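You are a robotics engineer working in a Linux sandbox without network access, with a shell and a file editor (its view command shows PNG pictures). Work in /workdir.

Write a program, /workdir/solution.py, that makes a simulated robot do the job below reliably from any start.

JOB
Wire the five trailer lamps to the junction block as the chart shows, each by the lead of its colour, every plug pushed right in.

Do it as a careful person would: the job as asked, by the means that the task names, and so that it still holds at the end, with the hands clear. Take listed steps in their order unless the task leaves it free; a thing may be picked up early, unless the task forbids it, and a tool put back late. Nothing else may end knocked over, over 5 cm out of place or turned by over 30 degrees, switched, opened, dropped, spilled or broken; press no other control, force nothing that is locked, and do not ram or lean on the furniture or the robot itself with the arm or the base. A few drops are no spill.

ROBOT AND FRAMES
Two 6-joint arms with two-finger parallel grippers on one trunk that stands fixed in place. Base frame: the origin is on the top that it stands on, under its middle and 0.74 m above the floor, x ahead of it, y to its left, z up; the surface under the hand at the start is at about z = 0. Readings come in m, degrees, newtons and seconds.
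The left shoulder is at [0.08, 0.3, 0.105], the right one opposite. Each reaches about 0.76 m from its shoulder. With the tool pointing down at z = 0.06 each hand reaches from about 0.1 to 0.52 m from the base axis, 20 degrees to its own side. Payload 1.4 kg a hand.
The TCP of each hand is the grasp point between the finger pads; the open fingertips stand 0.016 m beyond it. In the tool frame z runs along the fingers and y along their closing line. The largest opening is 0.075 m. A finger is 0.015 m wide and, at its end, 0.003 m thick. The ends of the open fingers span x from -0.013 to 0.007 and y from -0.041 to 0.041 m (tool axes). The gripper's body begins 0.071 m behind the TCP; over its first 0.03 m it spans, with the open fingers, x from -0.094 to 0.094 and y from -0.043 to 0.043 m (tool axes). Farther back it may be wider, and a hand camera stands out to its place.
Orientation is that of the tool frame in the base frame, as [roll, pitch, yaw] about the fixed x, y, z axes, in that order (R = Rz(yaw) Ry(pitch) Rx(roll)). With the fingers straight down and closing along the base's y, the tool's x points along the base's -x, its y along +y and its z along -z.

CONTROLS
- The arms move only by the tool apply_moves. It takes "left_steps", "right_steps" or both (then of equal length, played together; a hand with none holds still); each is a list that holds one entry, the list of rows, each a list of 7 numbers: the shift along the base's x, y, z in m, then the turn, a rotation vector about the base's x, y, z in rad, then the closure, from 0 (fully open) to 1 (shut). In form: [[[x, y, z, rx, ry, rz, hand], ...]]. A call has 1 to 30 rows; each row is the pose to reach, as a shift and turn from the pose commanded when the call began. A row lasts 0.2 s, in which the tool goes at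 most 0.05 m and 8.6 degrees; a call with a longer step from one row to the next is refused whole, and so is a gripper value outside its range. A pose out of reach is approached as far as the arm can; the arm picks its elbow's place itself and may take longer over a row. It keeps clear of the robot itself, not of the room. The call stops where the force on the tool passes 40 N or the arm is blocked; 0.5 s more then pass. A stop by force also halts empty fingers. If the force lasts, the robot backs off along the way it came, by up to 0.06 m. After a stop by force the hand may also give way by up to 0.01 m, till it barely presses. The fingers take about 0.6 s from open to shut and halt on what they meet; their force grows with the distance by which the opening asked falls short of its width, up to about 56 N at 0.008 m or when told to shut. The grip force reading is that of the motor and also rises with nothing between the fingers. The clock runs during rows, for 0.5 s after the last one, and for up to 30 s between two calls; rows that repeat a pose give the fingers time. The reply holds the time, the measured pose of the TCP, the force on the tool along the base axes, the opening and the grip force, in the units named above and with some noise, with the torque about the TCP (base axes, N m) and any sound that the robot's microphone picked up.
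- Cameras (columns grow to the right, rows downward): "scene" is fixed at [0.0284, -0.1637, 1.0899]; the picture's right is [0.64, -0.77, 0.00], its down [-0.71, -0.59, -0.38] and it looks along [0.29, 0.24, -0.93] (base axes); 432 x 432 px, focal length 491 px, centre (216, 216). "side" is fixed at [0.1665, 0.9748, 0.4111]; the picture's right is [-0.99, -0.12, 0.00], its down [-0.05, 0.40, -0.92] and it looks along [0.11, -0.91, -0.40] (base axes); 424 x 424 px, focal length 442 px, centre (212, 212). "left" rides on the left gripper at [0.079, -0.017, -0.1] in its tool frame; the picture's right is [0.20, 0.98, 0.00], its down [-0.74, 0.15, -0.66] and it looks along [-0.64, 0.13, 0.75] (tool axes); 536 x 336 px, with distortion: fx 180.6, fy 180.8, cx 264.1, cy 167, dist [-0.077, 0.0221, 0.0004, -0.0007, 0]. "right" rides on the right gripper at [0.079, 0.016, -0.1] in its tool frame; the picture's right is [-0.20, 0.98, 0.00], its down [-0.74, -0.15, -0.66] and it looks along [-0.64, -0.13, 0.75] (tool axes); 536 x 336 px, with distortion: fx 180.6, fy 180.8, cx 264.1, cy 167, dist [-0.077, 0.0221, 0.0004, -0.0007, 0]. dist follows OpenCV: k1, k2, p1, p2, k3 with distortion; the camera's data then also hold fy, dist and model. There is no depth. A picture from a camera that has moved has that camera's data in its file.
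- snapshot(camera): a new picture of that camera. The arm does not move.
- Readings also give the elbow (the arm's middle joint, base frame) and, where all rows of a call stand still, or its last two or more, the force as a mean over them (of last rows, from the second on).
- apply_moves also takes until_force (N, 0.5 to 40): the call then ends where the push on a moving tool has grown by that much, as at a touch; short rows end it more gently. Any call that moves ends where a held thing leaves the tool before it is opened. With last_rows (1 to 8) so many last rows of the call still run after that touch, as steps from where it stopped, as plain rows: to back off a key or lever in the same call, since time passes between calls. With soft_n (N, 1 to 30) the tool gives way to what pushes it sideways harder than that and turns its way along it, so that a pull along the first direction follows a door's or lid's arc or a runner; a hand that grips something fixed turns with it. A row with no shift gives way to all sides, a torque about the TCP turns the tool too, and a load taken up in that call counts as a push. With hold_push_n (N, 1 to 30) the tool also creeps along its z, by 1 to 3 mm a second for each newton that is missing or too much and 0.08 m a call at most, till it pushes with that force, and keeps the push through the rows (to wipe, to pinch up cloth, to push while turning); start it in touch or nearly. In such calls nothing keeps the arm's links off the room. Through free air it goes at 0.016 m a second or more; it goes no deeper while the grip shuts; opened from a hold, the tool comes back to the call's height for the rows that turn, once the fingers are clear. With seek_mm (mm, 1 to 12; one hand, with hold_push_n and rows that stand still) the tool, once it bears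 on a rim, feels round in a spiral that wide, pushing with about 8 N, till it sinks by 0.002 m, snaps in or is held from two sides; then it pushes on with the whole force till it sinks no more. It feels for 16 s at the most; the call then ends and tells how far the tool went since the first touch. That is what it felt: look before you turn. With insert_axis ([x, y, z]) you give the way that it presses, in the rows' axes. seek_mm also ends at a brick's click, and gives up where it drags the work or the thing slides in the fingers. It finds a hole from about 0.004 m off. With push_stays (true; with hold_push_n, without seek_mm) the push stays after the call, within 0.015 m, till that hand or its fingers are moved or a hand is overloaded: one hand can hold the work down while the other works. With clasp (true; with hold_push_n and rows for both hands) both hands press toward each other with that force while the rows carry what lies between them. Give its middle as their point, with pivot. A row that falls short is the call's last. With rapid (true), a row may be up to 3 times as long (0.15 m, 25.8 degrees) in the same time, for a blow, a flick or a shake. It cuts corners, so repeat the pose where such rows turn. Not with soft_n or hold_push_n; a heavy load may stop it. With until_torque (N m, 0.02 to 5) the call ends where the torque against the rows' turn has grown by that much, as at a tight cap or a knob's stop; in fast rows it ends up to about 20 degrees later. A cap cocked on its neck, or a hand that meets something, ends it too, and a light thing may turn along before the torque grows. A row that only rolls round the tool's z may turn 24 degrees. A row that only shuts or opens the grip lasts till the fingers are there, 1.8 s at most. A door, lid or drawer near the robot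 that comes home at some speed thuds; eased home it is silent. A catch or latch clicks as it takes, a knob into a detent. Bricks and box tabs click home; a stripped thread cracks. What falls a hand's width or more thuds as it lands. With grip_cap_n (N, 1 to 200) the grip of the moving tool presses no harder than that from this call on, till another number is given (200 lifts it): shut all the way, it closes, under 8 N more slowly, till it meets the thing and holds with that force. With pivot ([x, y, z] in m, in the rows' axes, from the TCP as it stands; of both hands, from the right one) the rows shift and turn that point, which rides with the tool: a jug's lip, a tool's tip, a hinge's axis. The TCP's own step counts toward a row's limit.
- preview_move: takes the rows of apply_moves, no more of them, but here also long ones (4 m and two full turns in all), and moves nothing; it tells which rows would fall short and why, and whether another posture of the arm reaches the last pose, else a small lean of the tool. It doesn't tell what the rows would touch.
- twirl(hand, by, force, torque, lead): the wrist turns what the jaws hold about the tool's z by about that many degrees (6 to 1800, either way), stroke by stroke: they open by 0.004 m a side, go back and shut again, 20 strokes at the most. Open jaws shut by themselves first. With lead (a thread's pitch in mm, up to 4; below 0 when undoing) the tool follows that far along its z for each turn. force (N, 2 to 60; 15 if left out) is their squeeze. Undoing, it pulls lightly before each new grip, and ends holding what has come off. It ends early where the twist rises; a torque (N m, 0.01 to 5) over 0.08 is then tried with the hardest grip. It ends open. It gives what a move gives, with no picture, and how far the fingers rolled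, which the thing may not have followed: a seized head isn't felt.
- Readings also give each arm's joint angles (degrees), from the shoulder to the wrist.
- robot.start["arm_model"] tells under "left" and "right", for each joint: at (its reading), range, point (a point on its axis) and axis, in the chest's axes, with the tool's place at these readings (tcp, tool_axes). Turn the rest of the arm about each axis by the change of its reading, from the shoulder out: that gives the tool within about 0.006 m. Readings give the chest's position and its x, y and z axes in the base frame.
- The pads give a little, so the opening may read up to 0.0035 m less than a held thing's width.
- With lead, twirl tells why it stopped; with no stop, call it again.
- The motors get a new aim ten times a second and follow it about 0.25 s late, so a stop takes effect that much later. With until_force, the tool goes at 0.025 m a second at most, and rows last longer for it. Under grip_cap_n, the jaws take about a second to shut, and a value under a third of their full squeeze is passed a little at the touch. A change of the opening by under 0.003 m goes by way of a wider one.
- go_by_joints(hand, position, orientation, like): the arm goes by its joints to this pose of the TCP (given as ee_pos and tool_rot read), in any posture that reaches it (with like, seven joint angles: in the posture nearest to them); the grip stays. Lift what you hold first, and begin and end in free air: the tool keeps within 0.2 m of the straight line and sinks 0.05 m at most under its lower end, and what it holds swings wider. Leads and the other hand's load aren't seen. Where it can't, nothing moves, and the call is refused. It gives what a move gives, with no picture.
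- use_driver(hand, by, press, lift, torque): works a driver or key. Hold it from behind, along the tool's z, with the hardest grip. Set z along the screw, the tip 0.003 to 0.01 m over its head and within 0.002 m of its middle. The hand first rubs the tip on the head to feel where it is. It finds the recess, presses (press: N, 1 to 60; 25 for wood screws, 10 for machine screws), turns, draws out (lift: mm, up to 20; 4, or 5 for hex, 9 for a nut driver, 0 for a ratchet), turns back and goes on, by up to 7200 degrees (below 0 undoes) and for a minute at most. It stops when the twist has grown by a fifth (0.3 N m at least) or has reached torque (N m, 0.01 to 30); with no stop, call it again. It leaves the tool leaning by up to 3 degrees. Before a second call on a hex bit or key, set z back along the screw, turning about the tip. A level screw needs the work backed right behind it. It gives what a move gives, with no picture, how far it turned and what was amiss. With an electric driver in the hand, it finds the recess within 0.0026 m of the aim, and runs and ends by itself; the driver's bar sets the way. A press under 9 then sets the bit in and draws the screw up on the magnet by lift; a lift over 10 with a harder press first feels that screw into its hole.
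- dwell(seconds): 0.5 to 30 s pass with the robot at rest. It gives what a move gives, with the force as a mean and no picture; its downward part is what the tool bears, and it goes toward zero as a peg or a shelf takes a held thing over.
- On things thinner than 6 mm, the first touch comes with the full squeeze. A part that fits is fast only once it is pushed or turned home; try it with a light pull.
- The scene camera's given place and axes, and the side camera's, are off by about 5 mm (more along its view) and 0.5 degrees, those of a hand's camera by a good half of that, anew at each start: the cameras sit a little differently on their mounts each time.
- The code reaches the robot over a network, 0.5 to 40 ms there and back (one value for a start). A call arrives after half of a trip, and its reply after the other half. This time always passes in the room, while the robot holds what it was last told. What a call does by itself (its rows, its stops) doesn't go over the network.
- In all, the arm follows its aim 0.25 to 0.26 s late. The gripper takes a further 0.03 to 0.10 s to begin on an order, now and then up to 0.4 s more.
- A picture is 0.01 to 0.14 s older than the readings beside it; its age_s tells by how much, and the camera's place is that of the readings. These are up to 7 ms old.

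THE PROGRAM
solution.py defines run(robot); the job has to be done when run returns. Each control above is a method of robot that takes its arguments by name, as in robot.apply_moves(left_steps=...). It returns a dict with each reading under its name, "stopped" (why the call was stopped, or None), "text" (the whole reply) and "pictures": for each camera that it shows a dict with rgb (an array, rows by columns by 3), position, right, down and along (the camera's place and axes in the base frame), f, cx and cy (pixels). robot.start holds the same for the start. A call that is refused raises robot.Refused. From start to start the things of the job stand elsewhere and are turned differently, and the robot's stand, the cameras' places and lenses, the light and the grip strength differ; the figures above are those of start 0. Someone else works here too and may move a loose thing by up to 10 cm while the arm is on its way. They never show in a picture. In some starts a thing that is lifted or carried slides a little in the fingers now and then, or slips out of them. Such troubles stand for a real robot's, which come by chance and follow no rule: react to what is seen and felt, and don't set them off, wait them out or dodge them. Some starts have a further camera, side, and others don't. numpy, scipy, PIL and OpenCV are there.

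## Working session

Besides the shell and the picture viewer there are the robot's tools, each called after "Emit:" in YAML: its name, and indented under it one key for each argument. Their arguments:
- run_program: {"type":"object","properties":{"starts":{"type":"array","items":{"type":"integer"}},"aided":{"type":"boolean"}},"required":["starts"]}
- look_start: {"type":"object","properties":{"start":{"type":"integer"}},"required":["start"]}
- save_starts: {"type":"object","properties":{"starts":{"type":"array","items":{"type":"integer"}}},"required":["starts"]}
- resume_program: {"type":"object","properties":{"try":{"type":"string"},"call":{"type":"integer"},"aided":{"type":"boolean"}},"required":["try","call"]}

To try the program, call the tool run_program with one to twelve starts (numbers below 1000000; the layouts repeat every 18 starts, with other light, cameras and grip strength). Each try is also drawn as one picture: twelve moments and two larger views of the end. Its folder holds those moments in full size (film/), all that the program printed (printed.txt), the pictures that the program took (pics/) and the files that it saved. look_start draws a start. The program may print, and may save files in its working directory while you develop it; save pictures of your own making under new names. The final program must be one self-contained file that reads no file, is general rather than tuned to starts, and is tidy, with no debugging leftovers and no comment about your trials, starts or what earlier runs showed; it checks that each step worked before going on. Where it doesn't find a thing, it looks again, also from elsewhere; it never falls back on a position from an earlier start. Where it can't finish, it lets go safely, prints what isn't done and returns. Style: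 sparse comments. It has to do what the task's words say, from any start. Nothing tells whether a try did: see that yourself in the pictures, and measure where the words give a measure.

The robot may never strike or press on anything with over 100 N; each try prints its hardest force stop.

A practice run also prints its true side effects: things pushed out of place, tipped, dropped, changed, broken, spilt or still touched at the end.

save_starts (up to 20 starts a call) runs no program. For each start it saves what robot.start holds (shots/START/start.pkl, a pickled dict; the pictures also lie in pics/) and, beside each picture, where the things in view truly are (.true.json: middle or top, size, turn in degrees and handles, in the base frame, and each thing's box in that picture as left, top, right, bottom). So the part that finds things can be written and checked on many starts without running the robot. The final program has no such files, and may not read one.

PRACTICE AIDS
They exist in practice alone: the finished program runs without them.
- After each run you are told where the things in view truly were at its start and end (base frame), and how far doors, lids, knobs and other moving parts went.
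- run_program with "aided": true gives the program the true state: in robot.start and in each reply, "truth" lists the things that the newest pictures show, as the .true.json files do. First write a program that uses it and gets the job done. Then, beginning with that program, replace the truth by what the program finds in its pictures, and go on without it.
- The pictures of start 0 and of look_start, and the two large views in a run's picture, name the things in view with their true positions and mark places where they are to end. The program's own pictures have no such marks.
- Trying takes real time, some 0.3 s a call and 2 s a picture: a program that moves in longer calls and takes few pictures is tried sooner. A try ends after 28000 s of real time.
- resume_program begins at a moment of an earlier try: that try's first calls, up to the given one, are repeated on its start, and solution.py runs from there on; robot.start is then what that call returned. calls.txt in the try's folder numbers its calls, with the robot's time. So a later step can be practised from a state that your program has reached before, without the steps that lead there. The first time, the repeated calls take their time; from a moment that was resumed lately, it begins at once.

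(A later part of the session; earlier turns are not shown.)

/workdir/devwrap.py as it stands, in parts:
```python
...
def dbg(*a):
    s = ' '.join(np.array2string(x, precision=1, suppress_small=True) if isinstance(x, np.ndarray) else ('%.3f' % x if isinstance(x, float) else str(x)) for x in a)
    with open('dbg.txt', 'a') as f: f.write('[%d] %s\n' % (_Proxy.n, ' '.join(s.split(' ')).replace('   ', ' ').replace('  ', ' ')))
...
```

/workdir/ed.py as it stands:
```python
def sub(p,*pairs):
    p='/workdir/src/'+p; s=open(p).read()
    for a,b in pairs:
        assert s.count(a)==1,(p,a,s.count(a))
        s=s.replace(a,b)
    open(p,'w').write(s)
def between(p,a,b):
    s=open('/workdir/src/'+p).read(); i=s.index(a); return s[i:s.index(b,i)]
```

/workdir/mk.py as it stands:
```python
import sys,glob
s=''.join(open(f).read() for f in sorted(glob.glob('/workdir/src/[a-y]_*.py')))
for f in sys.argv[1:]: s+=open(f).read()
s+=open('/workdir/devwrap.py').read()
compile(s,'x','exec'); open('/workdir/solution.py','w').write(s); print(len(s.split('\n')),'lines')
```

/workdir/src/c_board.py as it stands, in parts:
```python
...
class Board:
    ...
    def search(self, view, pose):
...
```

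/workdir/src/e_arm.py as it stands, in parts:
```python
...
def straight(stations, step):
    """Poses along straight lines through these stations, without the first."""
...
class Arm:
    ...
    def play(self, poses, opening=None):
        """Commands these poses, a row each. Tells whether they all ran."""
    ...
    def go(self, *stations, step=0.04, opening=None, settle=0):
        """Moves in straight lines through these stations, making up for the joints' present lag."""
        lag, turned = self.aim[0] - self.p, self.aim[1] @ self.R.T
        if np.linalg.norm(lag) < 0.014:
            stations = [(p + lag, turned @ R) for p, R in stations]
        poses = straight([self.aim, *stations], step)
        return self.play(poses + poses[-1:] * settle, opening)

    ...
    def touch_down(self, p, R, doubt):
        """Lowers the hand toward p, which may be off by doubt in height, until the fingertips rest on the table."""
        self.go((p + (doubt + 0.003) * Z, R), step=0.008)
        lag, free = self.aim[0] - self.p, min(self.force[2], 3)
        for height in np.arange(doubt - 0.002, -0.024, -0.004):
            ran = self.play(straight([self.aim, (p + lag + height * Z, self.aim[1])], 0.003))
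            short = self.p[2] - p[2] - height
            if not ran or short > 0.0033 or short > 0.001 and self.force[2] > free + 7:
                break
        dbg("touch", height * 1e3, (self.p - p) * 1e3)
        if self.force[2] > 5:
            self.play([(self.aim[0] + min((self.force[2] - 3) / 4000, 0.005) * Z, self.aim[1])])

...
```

View /workdir/runs/010_start52/film.png

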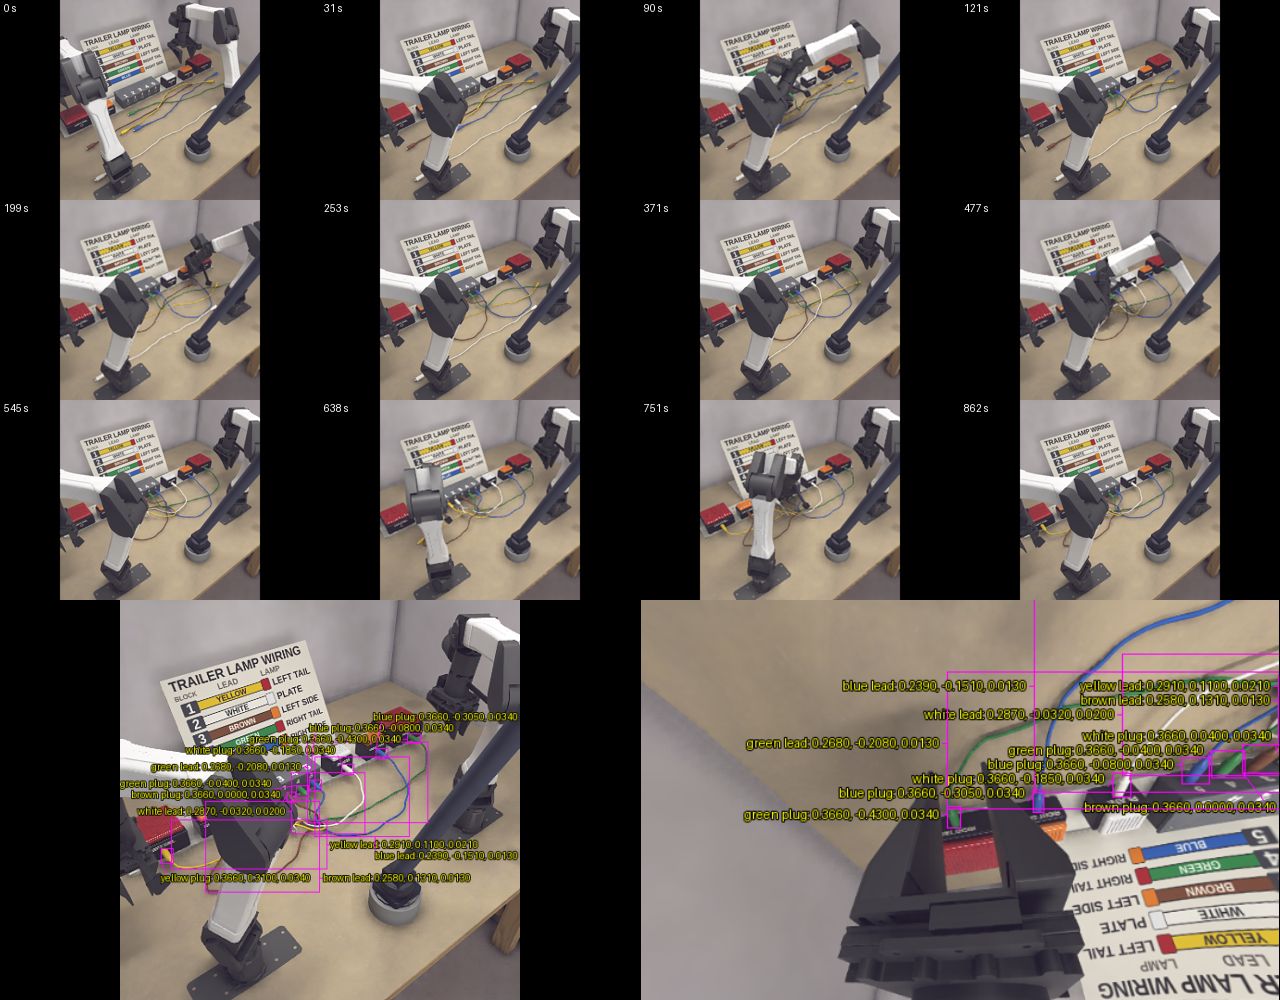

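```bash
cd /workdir; grep -E "GRASP|HOME|MISS|SHORT|NOT IN|LOST|CROWDED|UNREACH|BAD|SLIPPED|DROPPED|SCAN|NO ROUTE|DETOUR|HOOKED|plugs " runs/010_start44/dbg.txt | sed 's/array(//; s/  */ /g' | cut -c1-175
```

```text
[10] travel left NO ROUTE
[24] plugs ye(204,375|90|1.00) ye(210,-219|-90|0.88) wh(116,403|91|0.90) wh(115,-189|-92|0.88) br(295,-271|-89|0.99) br(273,328|94|0.98) gr(128,-391|-88|0.85) gr(133,207|93|0.
[24] GRASP brown left behind 0.019 [ 294.7 -267.2 6.5] -88.716 flip 0 lean 35 roll 17 -> 3 entry 0 cost 0.567
[35] BAD WIDTH 0.200
[42] plugs ye(205,375|91|1.00) ye(210,-219|-90|0.88) wh(116,402|90|0.84) wh(114,-189|-93|0.88) br(267,325|93|0.98) br(292,-273|-90|0.99) gr(129,-391|-88|0.85) gr(127,215|96|0.
[42] GRASP blue right behind 0.019 [226.5 194.4 6.5] 104.631 flip 0 lean 35 roll 0 -> 5 entry 0 cost 0.000
[69] HOME 5 blue 0.001 true None
[74] plugs ye(205,375|90|1.00) ye(211,-220|-90|0.83) wh(116,403|91|0.90) wh(114,-189|-93|0.87) br(267,325|93|0.99) br(292,-273|-90|1.00) gr(129,-391|-88|0.87) gr(127,215|96|0.
[74] GRASP brown left behind 0.019 [267.5 321.3 6.5] 93.239 flip 0 lean 35 roll 0 -> left side entry 0 cost 0.426
[84] travel left NO ROUTE
[104] HOME left side brown 0.001 true None
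[109] plugs ye(205,375|90|1.00) ye(209,-220|-89|0.90) wh(116,402|91|0.89) wh(115,-189|-92|0.88) br(292,-259|-79|0.96) gr(129,-391|-88|0.88) gr(127,215|95|0.70) bl(164,-422|-98
[109] GRASP yellow left behind 0.019 [204.6 371. 6.5] 90.119 flip 0 lean 35 roll 0 -> left tail entry 0 cost 0.151
[120] travel left NO ROUTE
[138] HOME left tail yellow 0.001 true None
[143] plugs ye(206,-184|-78|0.92) wh(117,403|90|0.88) wh(114,-189|-93|0.88) br(292,-259|-80|0.98) gr(129,-391|-88|0.87) gr(127,215|96|0.73) bl(171,-410|-100|0.95)
[143] GRASP brown right behind 0.019 [ 291.1 -255.5 6.5] -80.361 flip 0 lean 35 roll 9 -> 3 entry 0 cost 1.904
[157] DROPPED 3 brown None true None
[162] plugs ye(208,-183|-79|0.91) wh(117,403|91|0.90) wh(114,-189|-92|0.88) br(298,-221|-55|0.90) gr(134,-390|-87|0.85) gr(127,215|96|0.73) bl(175,-408|-98|0.90)
[162] GRASP brown left behind 0.019 [ 295.7 -217.9 6.5] -54.586 flip 0 lean 35 roll 0 -> 3 entry 0 cost 0.000
[192] HOME 3 brown 0.001 true None
[197] plugs ye(207,-180|-76|0.92) wh(117,402|91|0.88) wh(115,-189|-92|0.88) gr(134,-390|-87|0.88) gr(127,216|91|0.73) bl(176,-407|-98|0.88)
[197] GRASP blue right behind 0.019 [ 176.8 -403.4 6.5] -97.768 flip 0 lean 35 roll -9 -> right side entry 0 cost 0.466
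[207] travel right NO ROUTE
[227] HOME right side blue 0.001 true None
[232] plugs ye(181,-170|-77|0.89) wh(116,402|91|0.90) wh(115,-189|-92|0.88) gr(130,-391|-88|0.87) gr(126,216|93|0.72)
[232] GRASP yellow left behind 0.019 [ 180.4 -165.8 6.5] -76.561 flip 0 lean 35 roll 0 -> 1 entry 0 cost 0.000
[262] HOME 1 yellow 0.002 true None
[267] plugs wh(117,402|90|0.86) wh(115,-189|-93|0.85) gr(129,-391|-88|0.87) gr(126,216|84|0.68)
[267] GRASP white left behind 0.019 [ 114.7 -185.2 6.5] -92.854 flip 0 lean 35 roll 0 -> plate entry 0 cost 0.938
[269] UNREACHABLE False
[274] plugs wh(117,402|90|0.80) wh(115,-189|-93|0.88) gr(130,-391|-88|0.85) gr(126,216|83|0.66)
[274] GRASP green right behind 0.019 [ 129.7 -386.7 6.5] -88.089 flip 0 lean 35 roll -17 -> right tail entry 0 cost 2.043
[276] UNREACHABLE False
[281] plugs wh(117,402|90|0.81) wh(114,-189|-93|0.83) gr(129,-391|-88|0.85) gr(126,216|83|0.68)
[281] GRASP white left behind 0.019 [ 114.7 -185.2 6.5] -93.017 flip 0 lean 35 roll 0 -> plate entry 0 cost 2.932
[283] UNREACHABLE False
[288] plugs wh(116,402|91|0.90) wh(115,-189|-93|0.88) gr(129,-391|-88|0.85) gr(126,216|84|0.68)
[288] GRASP green right behind 0.019 [125.8 212.1 6.5] 83.742 flip 0 lean 35 roll 17 -> 4 entry 0 cost 0.663
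[290] CROWDED
[295] plugs wh(116,402|91|0.90) wh(114,-189|-93|0.88) gr(134,-390|-87|0.87) gr(126,216|83|0.68)
[295] SCAN
[329] plugs wh(119,-199|-91|0.89) wh(117,401|92|0.83) gr(129,209|87|0.78) gr(130,-387|-89|0.84)
[329] GRASP green left behind 0.245 [ 132. -157.8 2.3] -90.000 flip 0 lean 20 roll 0 -> ([200. , -40. , 2.3]), -101.3035928587283) entry 0 cost 10.149
[338] BAD WIDTH 0.000
[345] plugs wh(117,402|91|0.87) wh(115,-188|-81|0.86) gr(129,-389|-89|0.87) gr(126,216|84|0.69)
[345] GRASP green right behind 0.165 [ 128. -236.8 2.3] -94.498 flip 180 lean 10 roll 14 -> ([ 220. , -180. , 2.3]), -113.39048566463646) entry 0 cost 8.428
[354] BAD WIDTH 0.000
[361] plugs wh(117,403|91|0.88) wh(115,-188|-81|0.86) gr(134,-388|-88|0.87) gr(126,216|84|0.67)
[361] GRASP white right behind 0.265 [108. 154.2 2.3] 89.996 flip 0 lean 20 roll 0 -> ([ 220. , -120. , 2.3]), 101.08591355255211) entry 0 cost 5.741
[371] BAD WIDTH 0.000
[378] plugs wh(118,401|88|0.90) wh(115,-189|-83|0.86) gr(131,-384|-92|0.78) gr(126,219|95|0.62)
[378] GRASP green right behind 0.184 [ 127.5 -213.1 2.3] -84.178 flip 180 lean 10 roll 14 -> ([ 160. , -100. , 2.3]), -95.87080444936828) entry 0 cost 9.423
[405] plugs wh(118,401|88|0.90) wh(113,-190|-85|0.81) gr(137,322|83|0.84) gr(139,-264|-96|0.77)
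[405] GRASP white right behind 0.304 [112. 131. 2.3] 90.000 flip 0 lean 5 roll 0 -> ([ 260. , -140. , 2.3]), 104.7088812597037) entry 0 cost 6.041
[409] LOST
[414] plugs wh(118,401|88|0.89) wh(113,-190|-85|0.83) gr(137,322|83|0.86) gr(139,-264|-95|0.77)
[414] SCAN
[448] plugs wh(117,-199|-84|0.90) wh(118,401|87|0.83) gr(140,-264|-95|0.80) gr(137,322|83|0.69)
[448] GRASP green right behind 0.019 [ 140. -259.9 6.5] -94.551 flip 180 lean 10 roll 14 -> ([ 220. , -340. , 6.5]), -80.0) entry 0 cost 2.903
[451] UNREACHABLE True
[456] plugs wh(117,401|88|0.89) wh(113,-190|-85|0.87) gr(136,322|83|0.86) gr(139,-264|-96|0.76)
[456] GRASP white right behind 0.385 [107.9 43.5 2.3] 84.294 flip 0 lean 5 roll 0 -> ([ 280. , -220. , 2.3]), 104.71201567640806) entry 0 cost 5.507
[483] plugs wh(144,142|110|0.96) wh(189,37|124|0.33) gr(131,322|84|0.88) gr(139,-264|-96|0.61)
[483] GRASP white right behind 0.019 [145.8 138.7 6.5] 109.957 flip 0 lean 35 roll 0 -> 2 entry 0 cost 0.000
[518] HOME 2 white 0.001 true None
[523] plugs wh(189,29|-123|0.32) gr(132,323|82|0.80) gr(134,-255|-97|0.58)
[523] GRASP white left behind 0.019 [191.1 32.3 6.5] -122.768 flip 0 lean 35 roll 17 -> plate entry 0 cost 1.943
[526] LOST
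[532] plugs gr(131,323|83|0.88) gr(135,-255|-97|0.58)
[532] GRASP green right behind 0.304 [129.7 35.5 2.3] 102.482 flip 0 lean 5 roll 0 -> ([ 240. , -160. , 2.3]), 102.62830691795955) entry 0 cost 4.931
[558] plugs wh(54,-356|29|0.58) gr(126,114|109|0.69) gr(240,-254|61|0.30)
[558] GRASP green right behind 0.019 [ 237.8 -257.3 6.5] 60.536 flip 0 lean 35 roll 0 -> right tail entry 0 cost 0.308
[560] LOST
[565] plugs wh(59,-353|-151|0.59) gr(126,114|108|0.73)
[565] GRASP green right behind 0.019 [127.4 109.8 6.5] 108.299 flip 0 lean 35 roll 0 -> 4 entry 0 cost 0.000
[568] CROWDED
[574] plugs wh(54,-356|29|0.59) gr(126,114|108|0.72)
[574] SCAN
[608] plugs wh(54,-356|29|0.59) gr(128,112|109|0.92)
[608] GRASP white right behind 0.284 [ 208.1 -204.6 2.3] -105.981 flip 180 lean 5 roll 0 -> ([160. , 100. , 2.3]), -102.93222994856046) entry 0 cost 6.076
[634] plugs wh(110,-147|-62|0.72) gr(128,112|109|0.73) gr(76,-112|153|0.77)
[634] GRASP green right behind 0.019 [ 79.5 -113.5 6.5] 153.283 flip 0 lean 35 roll 0 -> right tail entry 0 cost 0.000
[666] HOME right tail green 0.002 true None
[671] plugs wh(110,-147|-65|0.83) gr(122,118|110|0.69)
[671] GRASP white right behind 0.019 [ 108.6 -143.3 6.5] -64.843 flip 180 lean 5 roll 0 -> ([ 200. , -120. , 6.5]), -80.0) entry 0 cost 1.643
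[681] BAD WIDTH 17.500
[689] plugs wh(111,-147|-70|0.79) gr(121,119|110|0.71)
[689] GRASP white left behind 0.019 [ 109.9 -143.1 6.5] -70.228 flip 0 lean 5 roll 0 -> ([ 200. , -120. , 6.5]), -80.0) entry 0 cost 2.924
[694] UNREACHABLE True
[699] plugs wh(112,-147|-71|0.84) gr(121,119|110|0.70)
[699] GRASP green right behind 0.165 [195.2 -10.8 2.3] 126.165 flip 0 lean 5 roll 0 -> ([ 260. , -180. , 2.3]), 114.861541365261) entry 0 cost 3.113
[728] plugs wh(112,-147|-72|0.81) gr(172,-29|153|0.68)
[728] GRASP green right behind 0.019 [175.5 -30.9 6.5] 152.912 flip 0 lean 35 roll -17 -> 4 entry 0 cost 0.589
[760] HOME 4 green 0.001 true None
[765] plugs wh(112,-147|-72|0.78)
[765] GRASP white right behind 0.019 [ 110.4 -142.9 6.5] -71.988 flip 180 lean 5 roll 0 -> ([220. , -80. , 6.5]), -40.0) entry 0 cost 4.942
[790] plugs wh(222,-89|-35|0.88)
[790] GRASP white right behind 0.019 [219. -87. 6.5] -34.735 flip 0 lean 35 roll 0 -> plate entry 0 cost 0.030
[824] HOME plate white 0.001 true None
```

```bash
cd /workdir; pr(){ awk -v a=$2 -v b=$3 '{n=substr($1,2,length($1)-2)+0; if(n>=a&&n<=b) print}' runs/$1/dbg.txt | grep -vE "plugs |options" | sed 's/ true None//; s/  */ /g' | cut -c1-165; }; grep mount runs/010_start44/dbg.txt; pr 010_start44 24 35; pr 010_start44 143 157; pr 010_start44 329 338;  pr 010_start44 346 354; pr 010_start44 362 371
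```

```text
[2] mount left [-1.6 2.5 -1.8] 0.124 54
[4] mount right [ 0.3 -1.1 -5.9] 0.151 53
[24] GRASP brown left behind 0.019 [ 294.7 -267.2 6.5] -88.716 flip 0 lean 35 roll 17 -> 3 entry 0 cost 0.567
[24] travel left 22
[25] mv l 23 [ 79.6 -660.5 -71.3] [-11.3 -38.4 -90.4] -> t43.4 [ 276.7 -260.5 80.3] F [-3.7 7.7 -2.3] w30.5 
[26] refind [ 279. -284.7 24.1] -83.946 pitch 0.813 1.000
[26] room [25. 25.]
[27] mv l 2 [ -1.7 -15.7 -7.8] [-0.4 -4. 4.6] -> t45.2 [ 276.4 -277.5 73.8] F [-2.5 7.7 -0.9] w23.1 
[28] refind [ 277.1 -284.8 23.1] -84.265 pitch 1.058 1.000
[28] room [25. 25.]
[29] mv l 2 [ -3. 1.3 -18.6] [-0.2 -0.1 -0.2] -> t46.2 [ 273.5 -273.8 52.5] F [-1. 4.4 -0.9] w23.1 
[30] down 0 True along 2.218 up -14.511 pitch 1.634 0.963
[31] mv l 3 [ -0.6 -2.3 -13.5] [-0.7 -0.3 -0.1] -> t47.4 [ 273.7 -276. 38.5] F [ 2.4 -10.1 1.1] w23.1 
[32] down 1 True along -4.720 up 1.591 pitch 1.431 0.922
[33] mv l 2 [-0.6 4.7 1.6] [ 0.1 0.3 -0.1] -> t48.4 [ 272.6 -271.2 38.6] F [ 1.3 -5.8 0.5] w23.1 
[34] down 2 True along 1.736 up 0.606 pitch 3.070 0.964
[35] mv l 3 [ 0. 0. -2.8] [0. 0. 0.] -> t49.6 [ 275.7 -276. 44.1] F [-1.8 1.6 2. ] w0.2 
[35] BAD WIDTH 0.200
[143] GRASP brown right behind 0.019 [ 291.1 -255.5 6.5] -80.361 flip 0 lean 35 roll 9 -> 3 entry 0 cost 1.904
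[143] travel right 17
[144] mv r 18 [ 77.7 149.8 -57.4] [-15. -32.8 -80.3] -> t197.1 [ 276.7 -250. 92.1] F [-0.4 0.3 1.2] w30.0 
[145] refind [ 282.9 -256.1 6.7] -76.025 pitch -6.797 1.000
[145] room [25. 25.]
[146] mv r 3 [ 2.6 0.7 -38. ] [6.2 1.1 5.2] -> t198.8 [ 279.7 -250. 55.2] F [2.1 1.4 1. ] w23.5 
[147] refind [ 285.1 -255.8 5. ] -75.417 pitch -4.224 1.000
[147] room [25. 25.]
[148] mv r 2 [ 1.7 1.1 -18.8] [-2.2 -0.5 0.3] -> t199.8 [ 280.3 -248. 36.1] F [-0.6 -1. 1.4] w23.5 
[149] down 0 True along 1.697 up -18.184 pitch -2.486 0.928
[150] mv r 4 [ 2.3 -1.1 -17.2] [-0.2 -0.1 -0. ] -> t201.2 [ 282.8 -249.6 18.5] F [-1.8 -2.7 0.1] w23.5 
[151] down 1 True along -0.971 up -0.321 pitch -0.119 0.795
[152] mv r 3 [ 0. 0. -1.8] [0. 0. 0.] -> t202.4 [ 283.2 -249.5 17.7] F [ 0.3 -0.3 6.2] w12.6 
[153] mv r 5 [-3. 17.7 45. ] [-0. 0. -0.] -> t203.9 [ 280.4 -232.6 60.6] F [ 0.4 0.3 -2. ] w12.6 
[153] held [-2.1 0. -2.8] lean 31.339
[153] travel right 16
[154] mv r 17 [ -9.7 279.4 1.3] [-8.7 8.1 78.7] -> t206.5 [305.9 -88.2 123.4] F [3.5 5.1 2.5] w0.0 stopped in row 10 (right hand): the held thing left the tool; the 
[155] mv r 2 [0. 0. 0.] [0. 0. 0.] -> t207.6 [305.5 -88.4 123. ] F [2.4 1.9 1.2] w18.1 
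[156] mv r 5 [-8.7 5.9 45. ] [-0. -0. -0.] -> t209.1 [296. -82.7 167.9] F [-1.4 -2.8 -1.3] w18.1 
[157] sight True [] [-2. -2.6 -1.1] [ 1.7 -1.3 -3.6]
[157] DROPPED 3 brown None
[157] travel right 12
[329] mv r 15 [ 13.2 -371.9 10. ] [ 4.5 -7.1 -64.9] -> t432.6 [ 197.1 -400.9 151.2] F [ 0. 1.4 -0.6] w30.0 
[329] GRASP green left behind 0.245 [ 132. -157.8 2.3] -90.000 flip 0 lean 20 roll 0 -> (array([200. , -40. , 2.3]), -101.3035928587283) entry 0 cost 10.149
[329] travel left 23
[330] mv l 24 [ -67.3 -555.8 -59.1] [-13.7 -13.3 -89.3] -> t462.3 [ 131.2 -151.7 90.6] F [-1.1 6.8 -1.7] w30.1 
[331] on lead [ 114. -157.8 2.3] -90.000 0.999
[331] room [11.3 14.3]
[332] mv l 3 [-14.7 -4.5 -39.3] [0. 0. 0.2] -> t463.6 [ 116.6 -157.6 53. ] F [ 1.6 -5.8 1.7] w15.1 
[333] on lead [ 112.1 -157.8 2.3] -90.000 1.000
[333] room [12.3 15.3]
[334] mv l 2 [ -1.8 1.1 -17.6] [ 0.1 -0.2 0.2] -> t465.1 [ 114.7 -158. 33.9] F [ 0.2 -1.3 0.3] w17.8 
[335] mv l 1 [-1.1 2.9 -1.5] [ 0.3 0. -0.2] -> t465.8 [ 113.1 -156.8 33.2] F [0.4 1.9 0.2] w17.8 
[336] mv l 3 [ 0.5 1.7 -5.8] [0. 0. 0.] -> t466.9 [ 114.1 -156.2 30.7] F [ 0.9 -5.6 7.5] w17.8 
[336] touch 10.000 [ 0.5 -1.1 13.3]
[337] mv l 1 [0. 0. 1.1] [0. 0. 0.] -> t467.7 [ 114. -156.3 31.1] F [-1.4 4.1 2.6] w17.8 
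[338] mv l 3 [ 0. 0. -1.] [0. 0. 0.] -> t468.8 [ 113.1 -155.6 30.7] F [-1.1 4.2 3.1] w0.0 
[338] BAD WIDTH 0.000
[346] mv r 16 [-66.2 163.3 -57.1] [16.7 4.8 84.3] -> t487.5 [ 131.1 -237.7 94.3] F [1.2 1. 1.9] w30.0 
[347] on lead [ 135.2 -237.3 2.3] -104.498 1.000
[347] room [25. 25.]
[348] mv r 3 [ 6.4 -1.2 -41.5] [ 0.7 3.8 -10. ] -> t488.7 [ 138.6 -238.5 51.3] F [-0.3 -0.4 2. ] w14.8 
[349] on lead [ 135.4 -237.4 2.3] -104.498 0.952
[349] room [25. 25.]
[350] mv r 2 [ -0.9 -0.4 -14.6] [ 0. 0.4 -0.3] -> t489.6 [ 138.4 -239.2 37.4] F [1. 0.2 1.4] w14.8 
[351] mv r 1 [ 0.5 0.3 -3.8] [-0. -0. -0.1] -> t490.4 [ 139. -240.9 34.5] F [3.1 1.6 5.6] w14.8 
[352] mv r 3 [-0.1 2. -5.9] [0. 0. 0.] -> t491.5 [ 138.7 -241.5 33.4] F [3.8 0.5 7.2] w14.8 
[352] touch 10.000 [-0.2 -2.6 14.8]
[353] mv r 1 [0. 0. 1.1] [0. 0. 0.] -> t492.2 [ 138.4 -241.2 33.7] F [ 3.1 -1.3 2.3] w14.8 
[354] mv r 3 [ 0. 0. -2.5] [0. 0. 0.] -> t493.3 [ 138.3 -241.8 33.2] F [1.5 0.4 3.6] w0.0 
[354] BAD WIDTH 0.000
[362] mv r 24 [-90.9 546.3 -56.7] [ 12.2 -13.4 89.1] -> t509.5 [109.8 148.7 93.8] F [-0.3 3.2 1.3] w30.2 
[363] on lead [123.2 154.2 2.3] 104.996 0.725
[363] room [ 5.3 25. ]
[364] mv r 4 [ 9.7 2. -42.5] [-0.3 0.3 15. ] -> t510.8 [119.1 151.6 51.3] F [ 0.3 -0.1 1.1] w13.9 
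[365] on lead [121. 153.6 2.3] 104.996 0.786
[365] room [ 4.3 25. ]
[366] mv r 2 [ -1.7 -1.6 -16.1] [-0.1 0.2 0.5] -> t511.8 [117.3 149.7 33.4] F [0.4 4.3 0.3] w13.9 
[367] mv r 1 [ 1.2 0.4 -1. ] [ 0.3 -0.4 -0.2] -> t512.5 [117.9 149.6 32.2] F [0.1 4.1 0.4] w13.9 
[368] mv r 2 [ 0.6 0.5 -4.8] [0. 0. 0.] -> t513.4 [118.9 150.7 30.4] F [-0.3 0.5 1.7] w13.9 
[369] mv r 2 [ 0. 0. -4.] [0. 0. 0.] -> t514.3 [118.7 150.5 28.4] F [0.3 5. 6.9] w13.8 
[369] touch 6.000 [ 0.2 0.4 11. ]
[370] mv r 1 [0. 0. 1.] [0. 0. 0.] -> t515.0 [118.5 150.5 28.9] F [0.6 2.6 4.2] w13.9 
[371] mv r 3 [ 0. 0. -1.] [0. 0. 0.] -> t516.1 [119.8 152.2 28.3] F [0.8 2. 5.9] w0.0 
[371] BAD WIDTH 0.000
```

```bash
cd /workdir; cat > t49.py <<'E'
import re,glob,numpy as np
num=lambda s:[float(x) for x in re.findall(r'-?\d+\.\d*',s)]
rows=[]
for d in sorted(glob.glob('runs/00[89]_start*')+glob.glob('runs/01*_start*')):
    L=open(d+'/dbg.txt').read().split('\n'); g=None
    for i,l in enumerate(L):
        if 'GRASP' in l: g=re.search(r'GRASP (\w+) (\w+) behind (\S+) (\[.*?\]).*flip (\S+) lean (\S+) roll (\S+)',l).groups(); mv=[]; t=None
        if ' mv ' in l and g: mv.append(l)
        if '] touch' in l and g and t is None: t=(num(l.split('touch')[1]),[num(m.split(' F ')[1])[2] for m in mv[-3:]],num(mv[-1].split('->')[1])[3],l.split(']')[0][1:])
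        if g and t and ' mv ' in l and re.search(r'mv . 3 \[ ?0\. +0\. ',l):
            w=float(re.search(r' w(\S+)',l).group(1)); rows.append((float(g[2]),d[5:],t[3],g[0][:2],g[1][0],num(g[3])[:2],g[4],g[5],g[6],t[0][3]-t[0][0],t[0][3],t[1],t[2],w)); g=None
lead=[r for r in rows if r[0]>0.03]
print(len(lead),sum(r[-1]<1 for r in lead))
for r in sorted(lead,key=lambda r:r[10]): print('%s:%s %s %s %s f%s l%s r%s short %.1f above %.1f F%s z %.0f w %.1f'%r[1:])
E
python3 t49.py
```

```text
57 9
008_start15:831 gr r [188.7, -252.7] f180 l5 r0 short 2.5 above -3.5 F[0.6, 1.4, 12.4] z 13 w 2.7
008_start17:481 br r [368.0, -202.8] f180 l5 r0 short 3.2 above -2.8 F[1.5, 3.2, 12.3] z 14 w 3.1
008_start2:775 ye l [303.0, 66.7] f0 l5 r0 short 3.8 above -2.2 F[2.1, 5.4, 12.5] z 14 w 2.4
008_start1:236 ye l [318.6, 245.2] f0 l5 r0 short 4.0 above -2.0 F[1.5, 4.3, 17.3] z 14 w 3.2
008_start7:457 gr r [267.8, -222.4] f0 l5 r0 short 4.0 above -2.0 F[2.6, 6.7, 21.5] z 14 w 2.2
010_start46:368 ye l [326.0, 251.0] f0 l5 r0 short 4.3 above -1.7 F[0.8, 4.4, 15.9] z 15 w 2.7
009_start24:333 br r [369.8, -189.2] f180 l5 r0 short 4.4 above -1.6 F[1.0, 6.9, 13.8] z 15 w 2.8
008_start10:1024 br l [327.6, 272.4] f0 l5 r0 short 4.5 above -1.5 F[2.6, 4.9, 17.2] z 15 w 2.5
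009_start30:401 bl l [306.8, 289.1] f180 l5 r0 short 4.5 above -1.5 F[1.7, 5.8, 17.8] z 15 w 2.6
008_start3:1250 gr r [306.4, -282.3] f180 l5 r0 short 4.7 above -1.3 F[1.4, 4.4, 17.3] z 15 w 2.7
008_start10:510 br l [294.7, 139.9] f0 l5 r0 short 5.0 above -1.0 F[0.7, 8.2, 17.1] z 16 w 2.5
009_start19:307 ye l [368.0, -11.8] f180 l5 r0 short 5.1 above -0.9 F[2.1, 6.4, 11.0] z 16 w 0.0
009_start28:221 ye l [368.0, 70.5] f180 l5 r0 short 5.3 above -0.7 F[2.0, 5.8, 13.1] z 16 w 2.2
009_start19:434 ye l [316.8, -36.4] f180 l5 r0 short 5.9 above -0.1 F[1.6, 5.0, 11.9] z 16 w 1.8
009_start19:471 ye l [318.3, 225.3] f0 l5 r0 short 1.9 above -0.1 F[1.2, -0.2, 9.4] z 16 w 2.8
010_start44:388 gr r [127.5, -213.1] f180 l10 r14 short 1.9 above -0.1 F[0.7, 3.6, 17.9] z 18 w 2.7
010_start44:618 wh r [208.1, -204.6] f180 l5 r0 short 2.0 above -0.0 F[2.3, 1.8, 11.5] z 16 w 2.6
010_start46:337 ye l [384.0, 230.8] f180 l20 r0 short 2.3 above 0.3 F[1.3, 1.6, 9.9] z 18 w 2.7
009_start25:469 wh l [272.9, 97.0] f180 l5 r0 short 2.4 above 0.4 F[1.4, 4.4, 11.4] z 17 w 1.9
009_start33:303 br l [399.1, 7.1] f180 l10 r14 short 6.4 above 0.4 F[3.2, 8.3, 14.3] z 19 w 2.9
008_start10:892 br l [314.7, 290.2] f180 l5 r0 short 2.8 above 0.8 F[2.0, 2.6, 12.5] z 17 w 2.6
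008_start11:502 gr l [226.6, 237.2] f180 l5 r0 short 2.8 above 0.8 F[1.9, 4.8, 19.3] z 17 w 2.4
008_start3:728 ye l [326.3, -3.0] f0 l5 r0 short 2.9 above 0.9 F[1.1, 1.0, 8.0] z 17 w 2.9
008_start10:419 ye l [395.5, 284.7] f180 l10 r14 short 3.0 above 1.0 F[1.9, 1.2, 9.8] z 19 w 2.7
010_start52:302 ye r [267.4, -361.2] f180 l5 r0 short 3.0 above 1.0 F[0.8, 2.8, 16.2] z 18 w 2.8
008_start3:634 gr r [404.0, -134.7] f180 l10 r-14 short 3.1 above 1.1 F[0.4, 1.2, 7.7] z 20 w 3.0
008_start1:326 ye l [308.0, 276.0] f0 l5 r0 short 3.4 above 1.4 F[2.4, 4.3, 15.3] z 18 w 2.8
009_start28:248 ye l [273.5, 116.5] f0 l5 r0 short 3.6 above 1.6 F[1.5, 3.7, 14.9] z 18 w 3.2
009_start31:175 gr r [324.0, -91.3] f0 l5 r0 short 3.6 above 1.6 F[1.1, 5.3, 10.1] z 18 w 2.6
009_start31:444 wh l [141.6, 19.7] f0 l5 r0 short 4.0 above 2.0 F[0.8, 4.6, 17.1] z 18 w 2.4
009_start33:212 br l [347.4, 3.9] f0 l5 r0 short 4.0 above 2.0 F[1.5, 6.2, 11.3] z 18 w 2.7
008_start7:610 gr r [170.6, 13.2] f0 l5 r0 short 4.1 above 2.1 F[1.3, 4.9, 16.2] z 19 w 2.1
008_start10:865 br l [288.3, 229.1] f0 l5 r0 short 4.2 above 2.2 F[2.6, 6.4, 16.6] z 19 w 0.0
010_start44:710 gr r [195.2, -10.8] f0 l5 r0 short 4.3 above 2.3 F[1.3, 5.6, 15.1] z 19 w 2.9
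009_start19:327 ye l [342.1, -16.9] f180 l5 r0 short 4.8 above 2.8 F[1.8, 4.1, 10.3] z 19 w 0.1
008_start3:1159 gr r [295.6, 18.9] f0 l5 r0 short 4.9 above 2.9 F[-0.8, 1.8, 9.0] z 19 w 2.6
008_start7:718 wh l [120.0, -92.7] f0 l5 r0 short 5.0 above 3.0 F[1.1, 3.1, 11.4] z 20 w 2.7
008_start7:534 wh l [234.4, 249.9] f180 l5 r0 short 1.3 above 3.3 F[0.7, 0.9, 10.5] z 20 w 2.6
008_start1:476 gr r [303.2, -198.7] f180 l5 r0 short 1.5 above 3.5 F[0.7, 2.1, 10.1] z 20 w 2.5
009_start28:375 gr r [184.0, 125.1] f0 l5 r0 short 6.1 above 4.1 F[0.9, 3.8, 9.7] z 21 w 2.9
010_start44:541 gr r [129.7, 35.5] f0 l5 r0 short 2.8 above 4.8 F[1.3, 0.8, 10.3] z 21 w 2.5
009_start31:601 ye l [332.3, 12.9] f0 l5 r0 short 3.7 above 5.7 F[-0.5, 2.6, 9.9] z 22 w 0.0
010_start44:465 wh r [107.9, 43.5] f0 l5 r0 short 3.7 above 5.7 F[0.8, 0.4, 10.4] z 22 w 3.1
010_start43:416 wh l [176.5, -160.1] f0 l20 r0 short 4.1 above 6.1 F[1.6, 4.4, 7.8] z 24 w 2.7
009_start31:620 ye r [306.6, 2.2] f180 l5 r0 short 4.3 above 6.3 F[1.3, 3.5, 5.5] z 23 w 3.8
009_start31:424 ye l [301.5, 2.3] f0 l5 r0 short 4.4 above 6.4 F[1.7, 6.1, 12.7] z 23 w 0.0
008_start8:394 wh r [100.0, 157.7] f0 l20 r0 short 5.1 above 7.1 F[0.9, 1.5, 9.1] z 24 w 2.4
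010_start52:366 wh r [136.5, 113.1] f0 l5 r0 short 5.1 above 7.1 F[1.4, 6.3, 11.1] z 24 w 3.0
009_start34:419 wh r [144.1, 119.2] f0 l5 r0 short 5.4 above 7.4 F[1.4, 4.4, 10.2] z 24 w 2.6
009_start26:317 ye l [156.0, -136.9] f0 l5 r0 short 2.3 above 8.3 F[-1.1, 1.7, 6.4] z 25 w 2.8
008_start8:453 gr l [121.4, -163.8] f0 l20 r0 short 3.7 above 9.7 F[-0.3, 0.7, 6.0] z 27 w 2.1
008_start8:1014 wh r [163.2, -4.5] f180 l5 r0 short 4.0 above 10.0 F[0.4, 7.3, 10.4] z 26 w 1.8
008_start17:516 ye l [303.6, 6.9] f180 l5 r0 short 4.6 above 10.6 F[4.2, 7.2, 12.6] z 27 w 0.1
008_start8:486 gr l [148.8, -178.9] f0 l20 r0 short 4.6 above 10.6 F[2.1, 4.5, 11.9] z 28 w 2.8
010_start44:369 wh r [108.0, 154.2] f0 l20 r0 short 5.0 above 11.0 F[0.4, 1.7, 6.9] z 28 w 0.0
010_start44:336 gr l [132.0, -157.8] f0 l20 r0 short 3.3 above 13.3 F[0.3, 0.2, 7.5] z 31 w 0.0
010_start44:352 gr r [128.0, -236.8] f180 l10 r14 short 4.8 above 14.8 F[1.4, 5.6, 7.2] z 33 w 0.0
```

```bash
cd /workdir; python3 - <<'E'
from ed import *
sub('e_arm.py',(between('e_arm.py','        self.go((p + (doubt + 0.003) * Z, R), step=0.008)','        dbg("touch"'),
'''        height, short = doubt + 0.003, 0
        ran = self.go((p + height * Z, R), step=0.008)
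        lag, free = self.aim[0] - self.p, min(self.force[2], 3)
        while ran and height > -0.022 and short < max(0.0033, doubt / 2):
            if self.p[2] - p[2] - height > 0.001 and self.force[2] > free + 7:
                break
            height -= 0.004
            ran = self.play(straight([self.aim, (p + lag + height * Z, self.aim[1])], 0.003))
            short = self.p[2] - p[2] - height
'''))
E
python3 mk.py
```

```text
2017 lines
```

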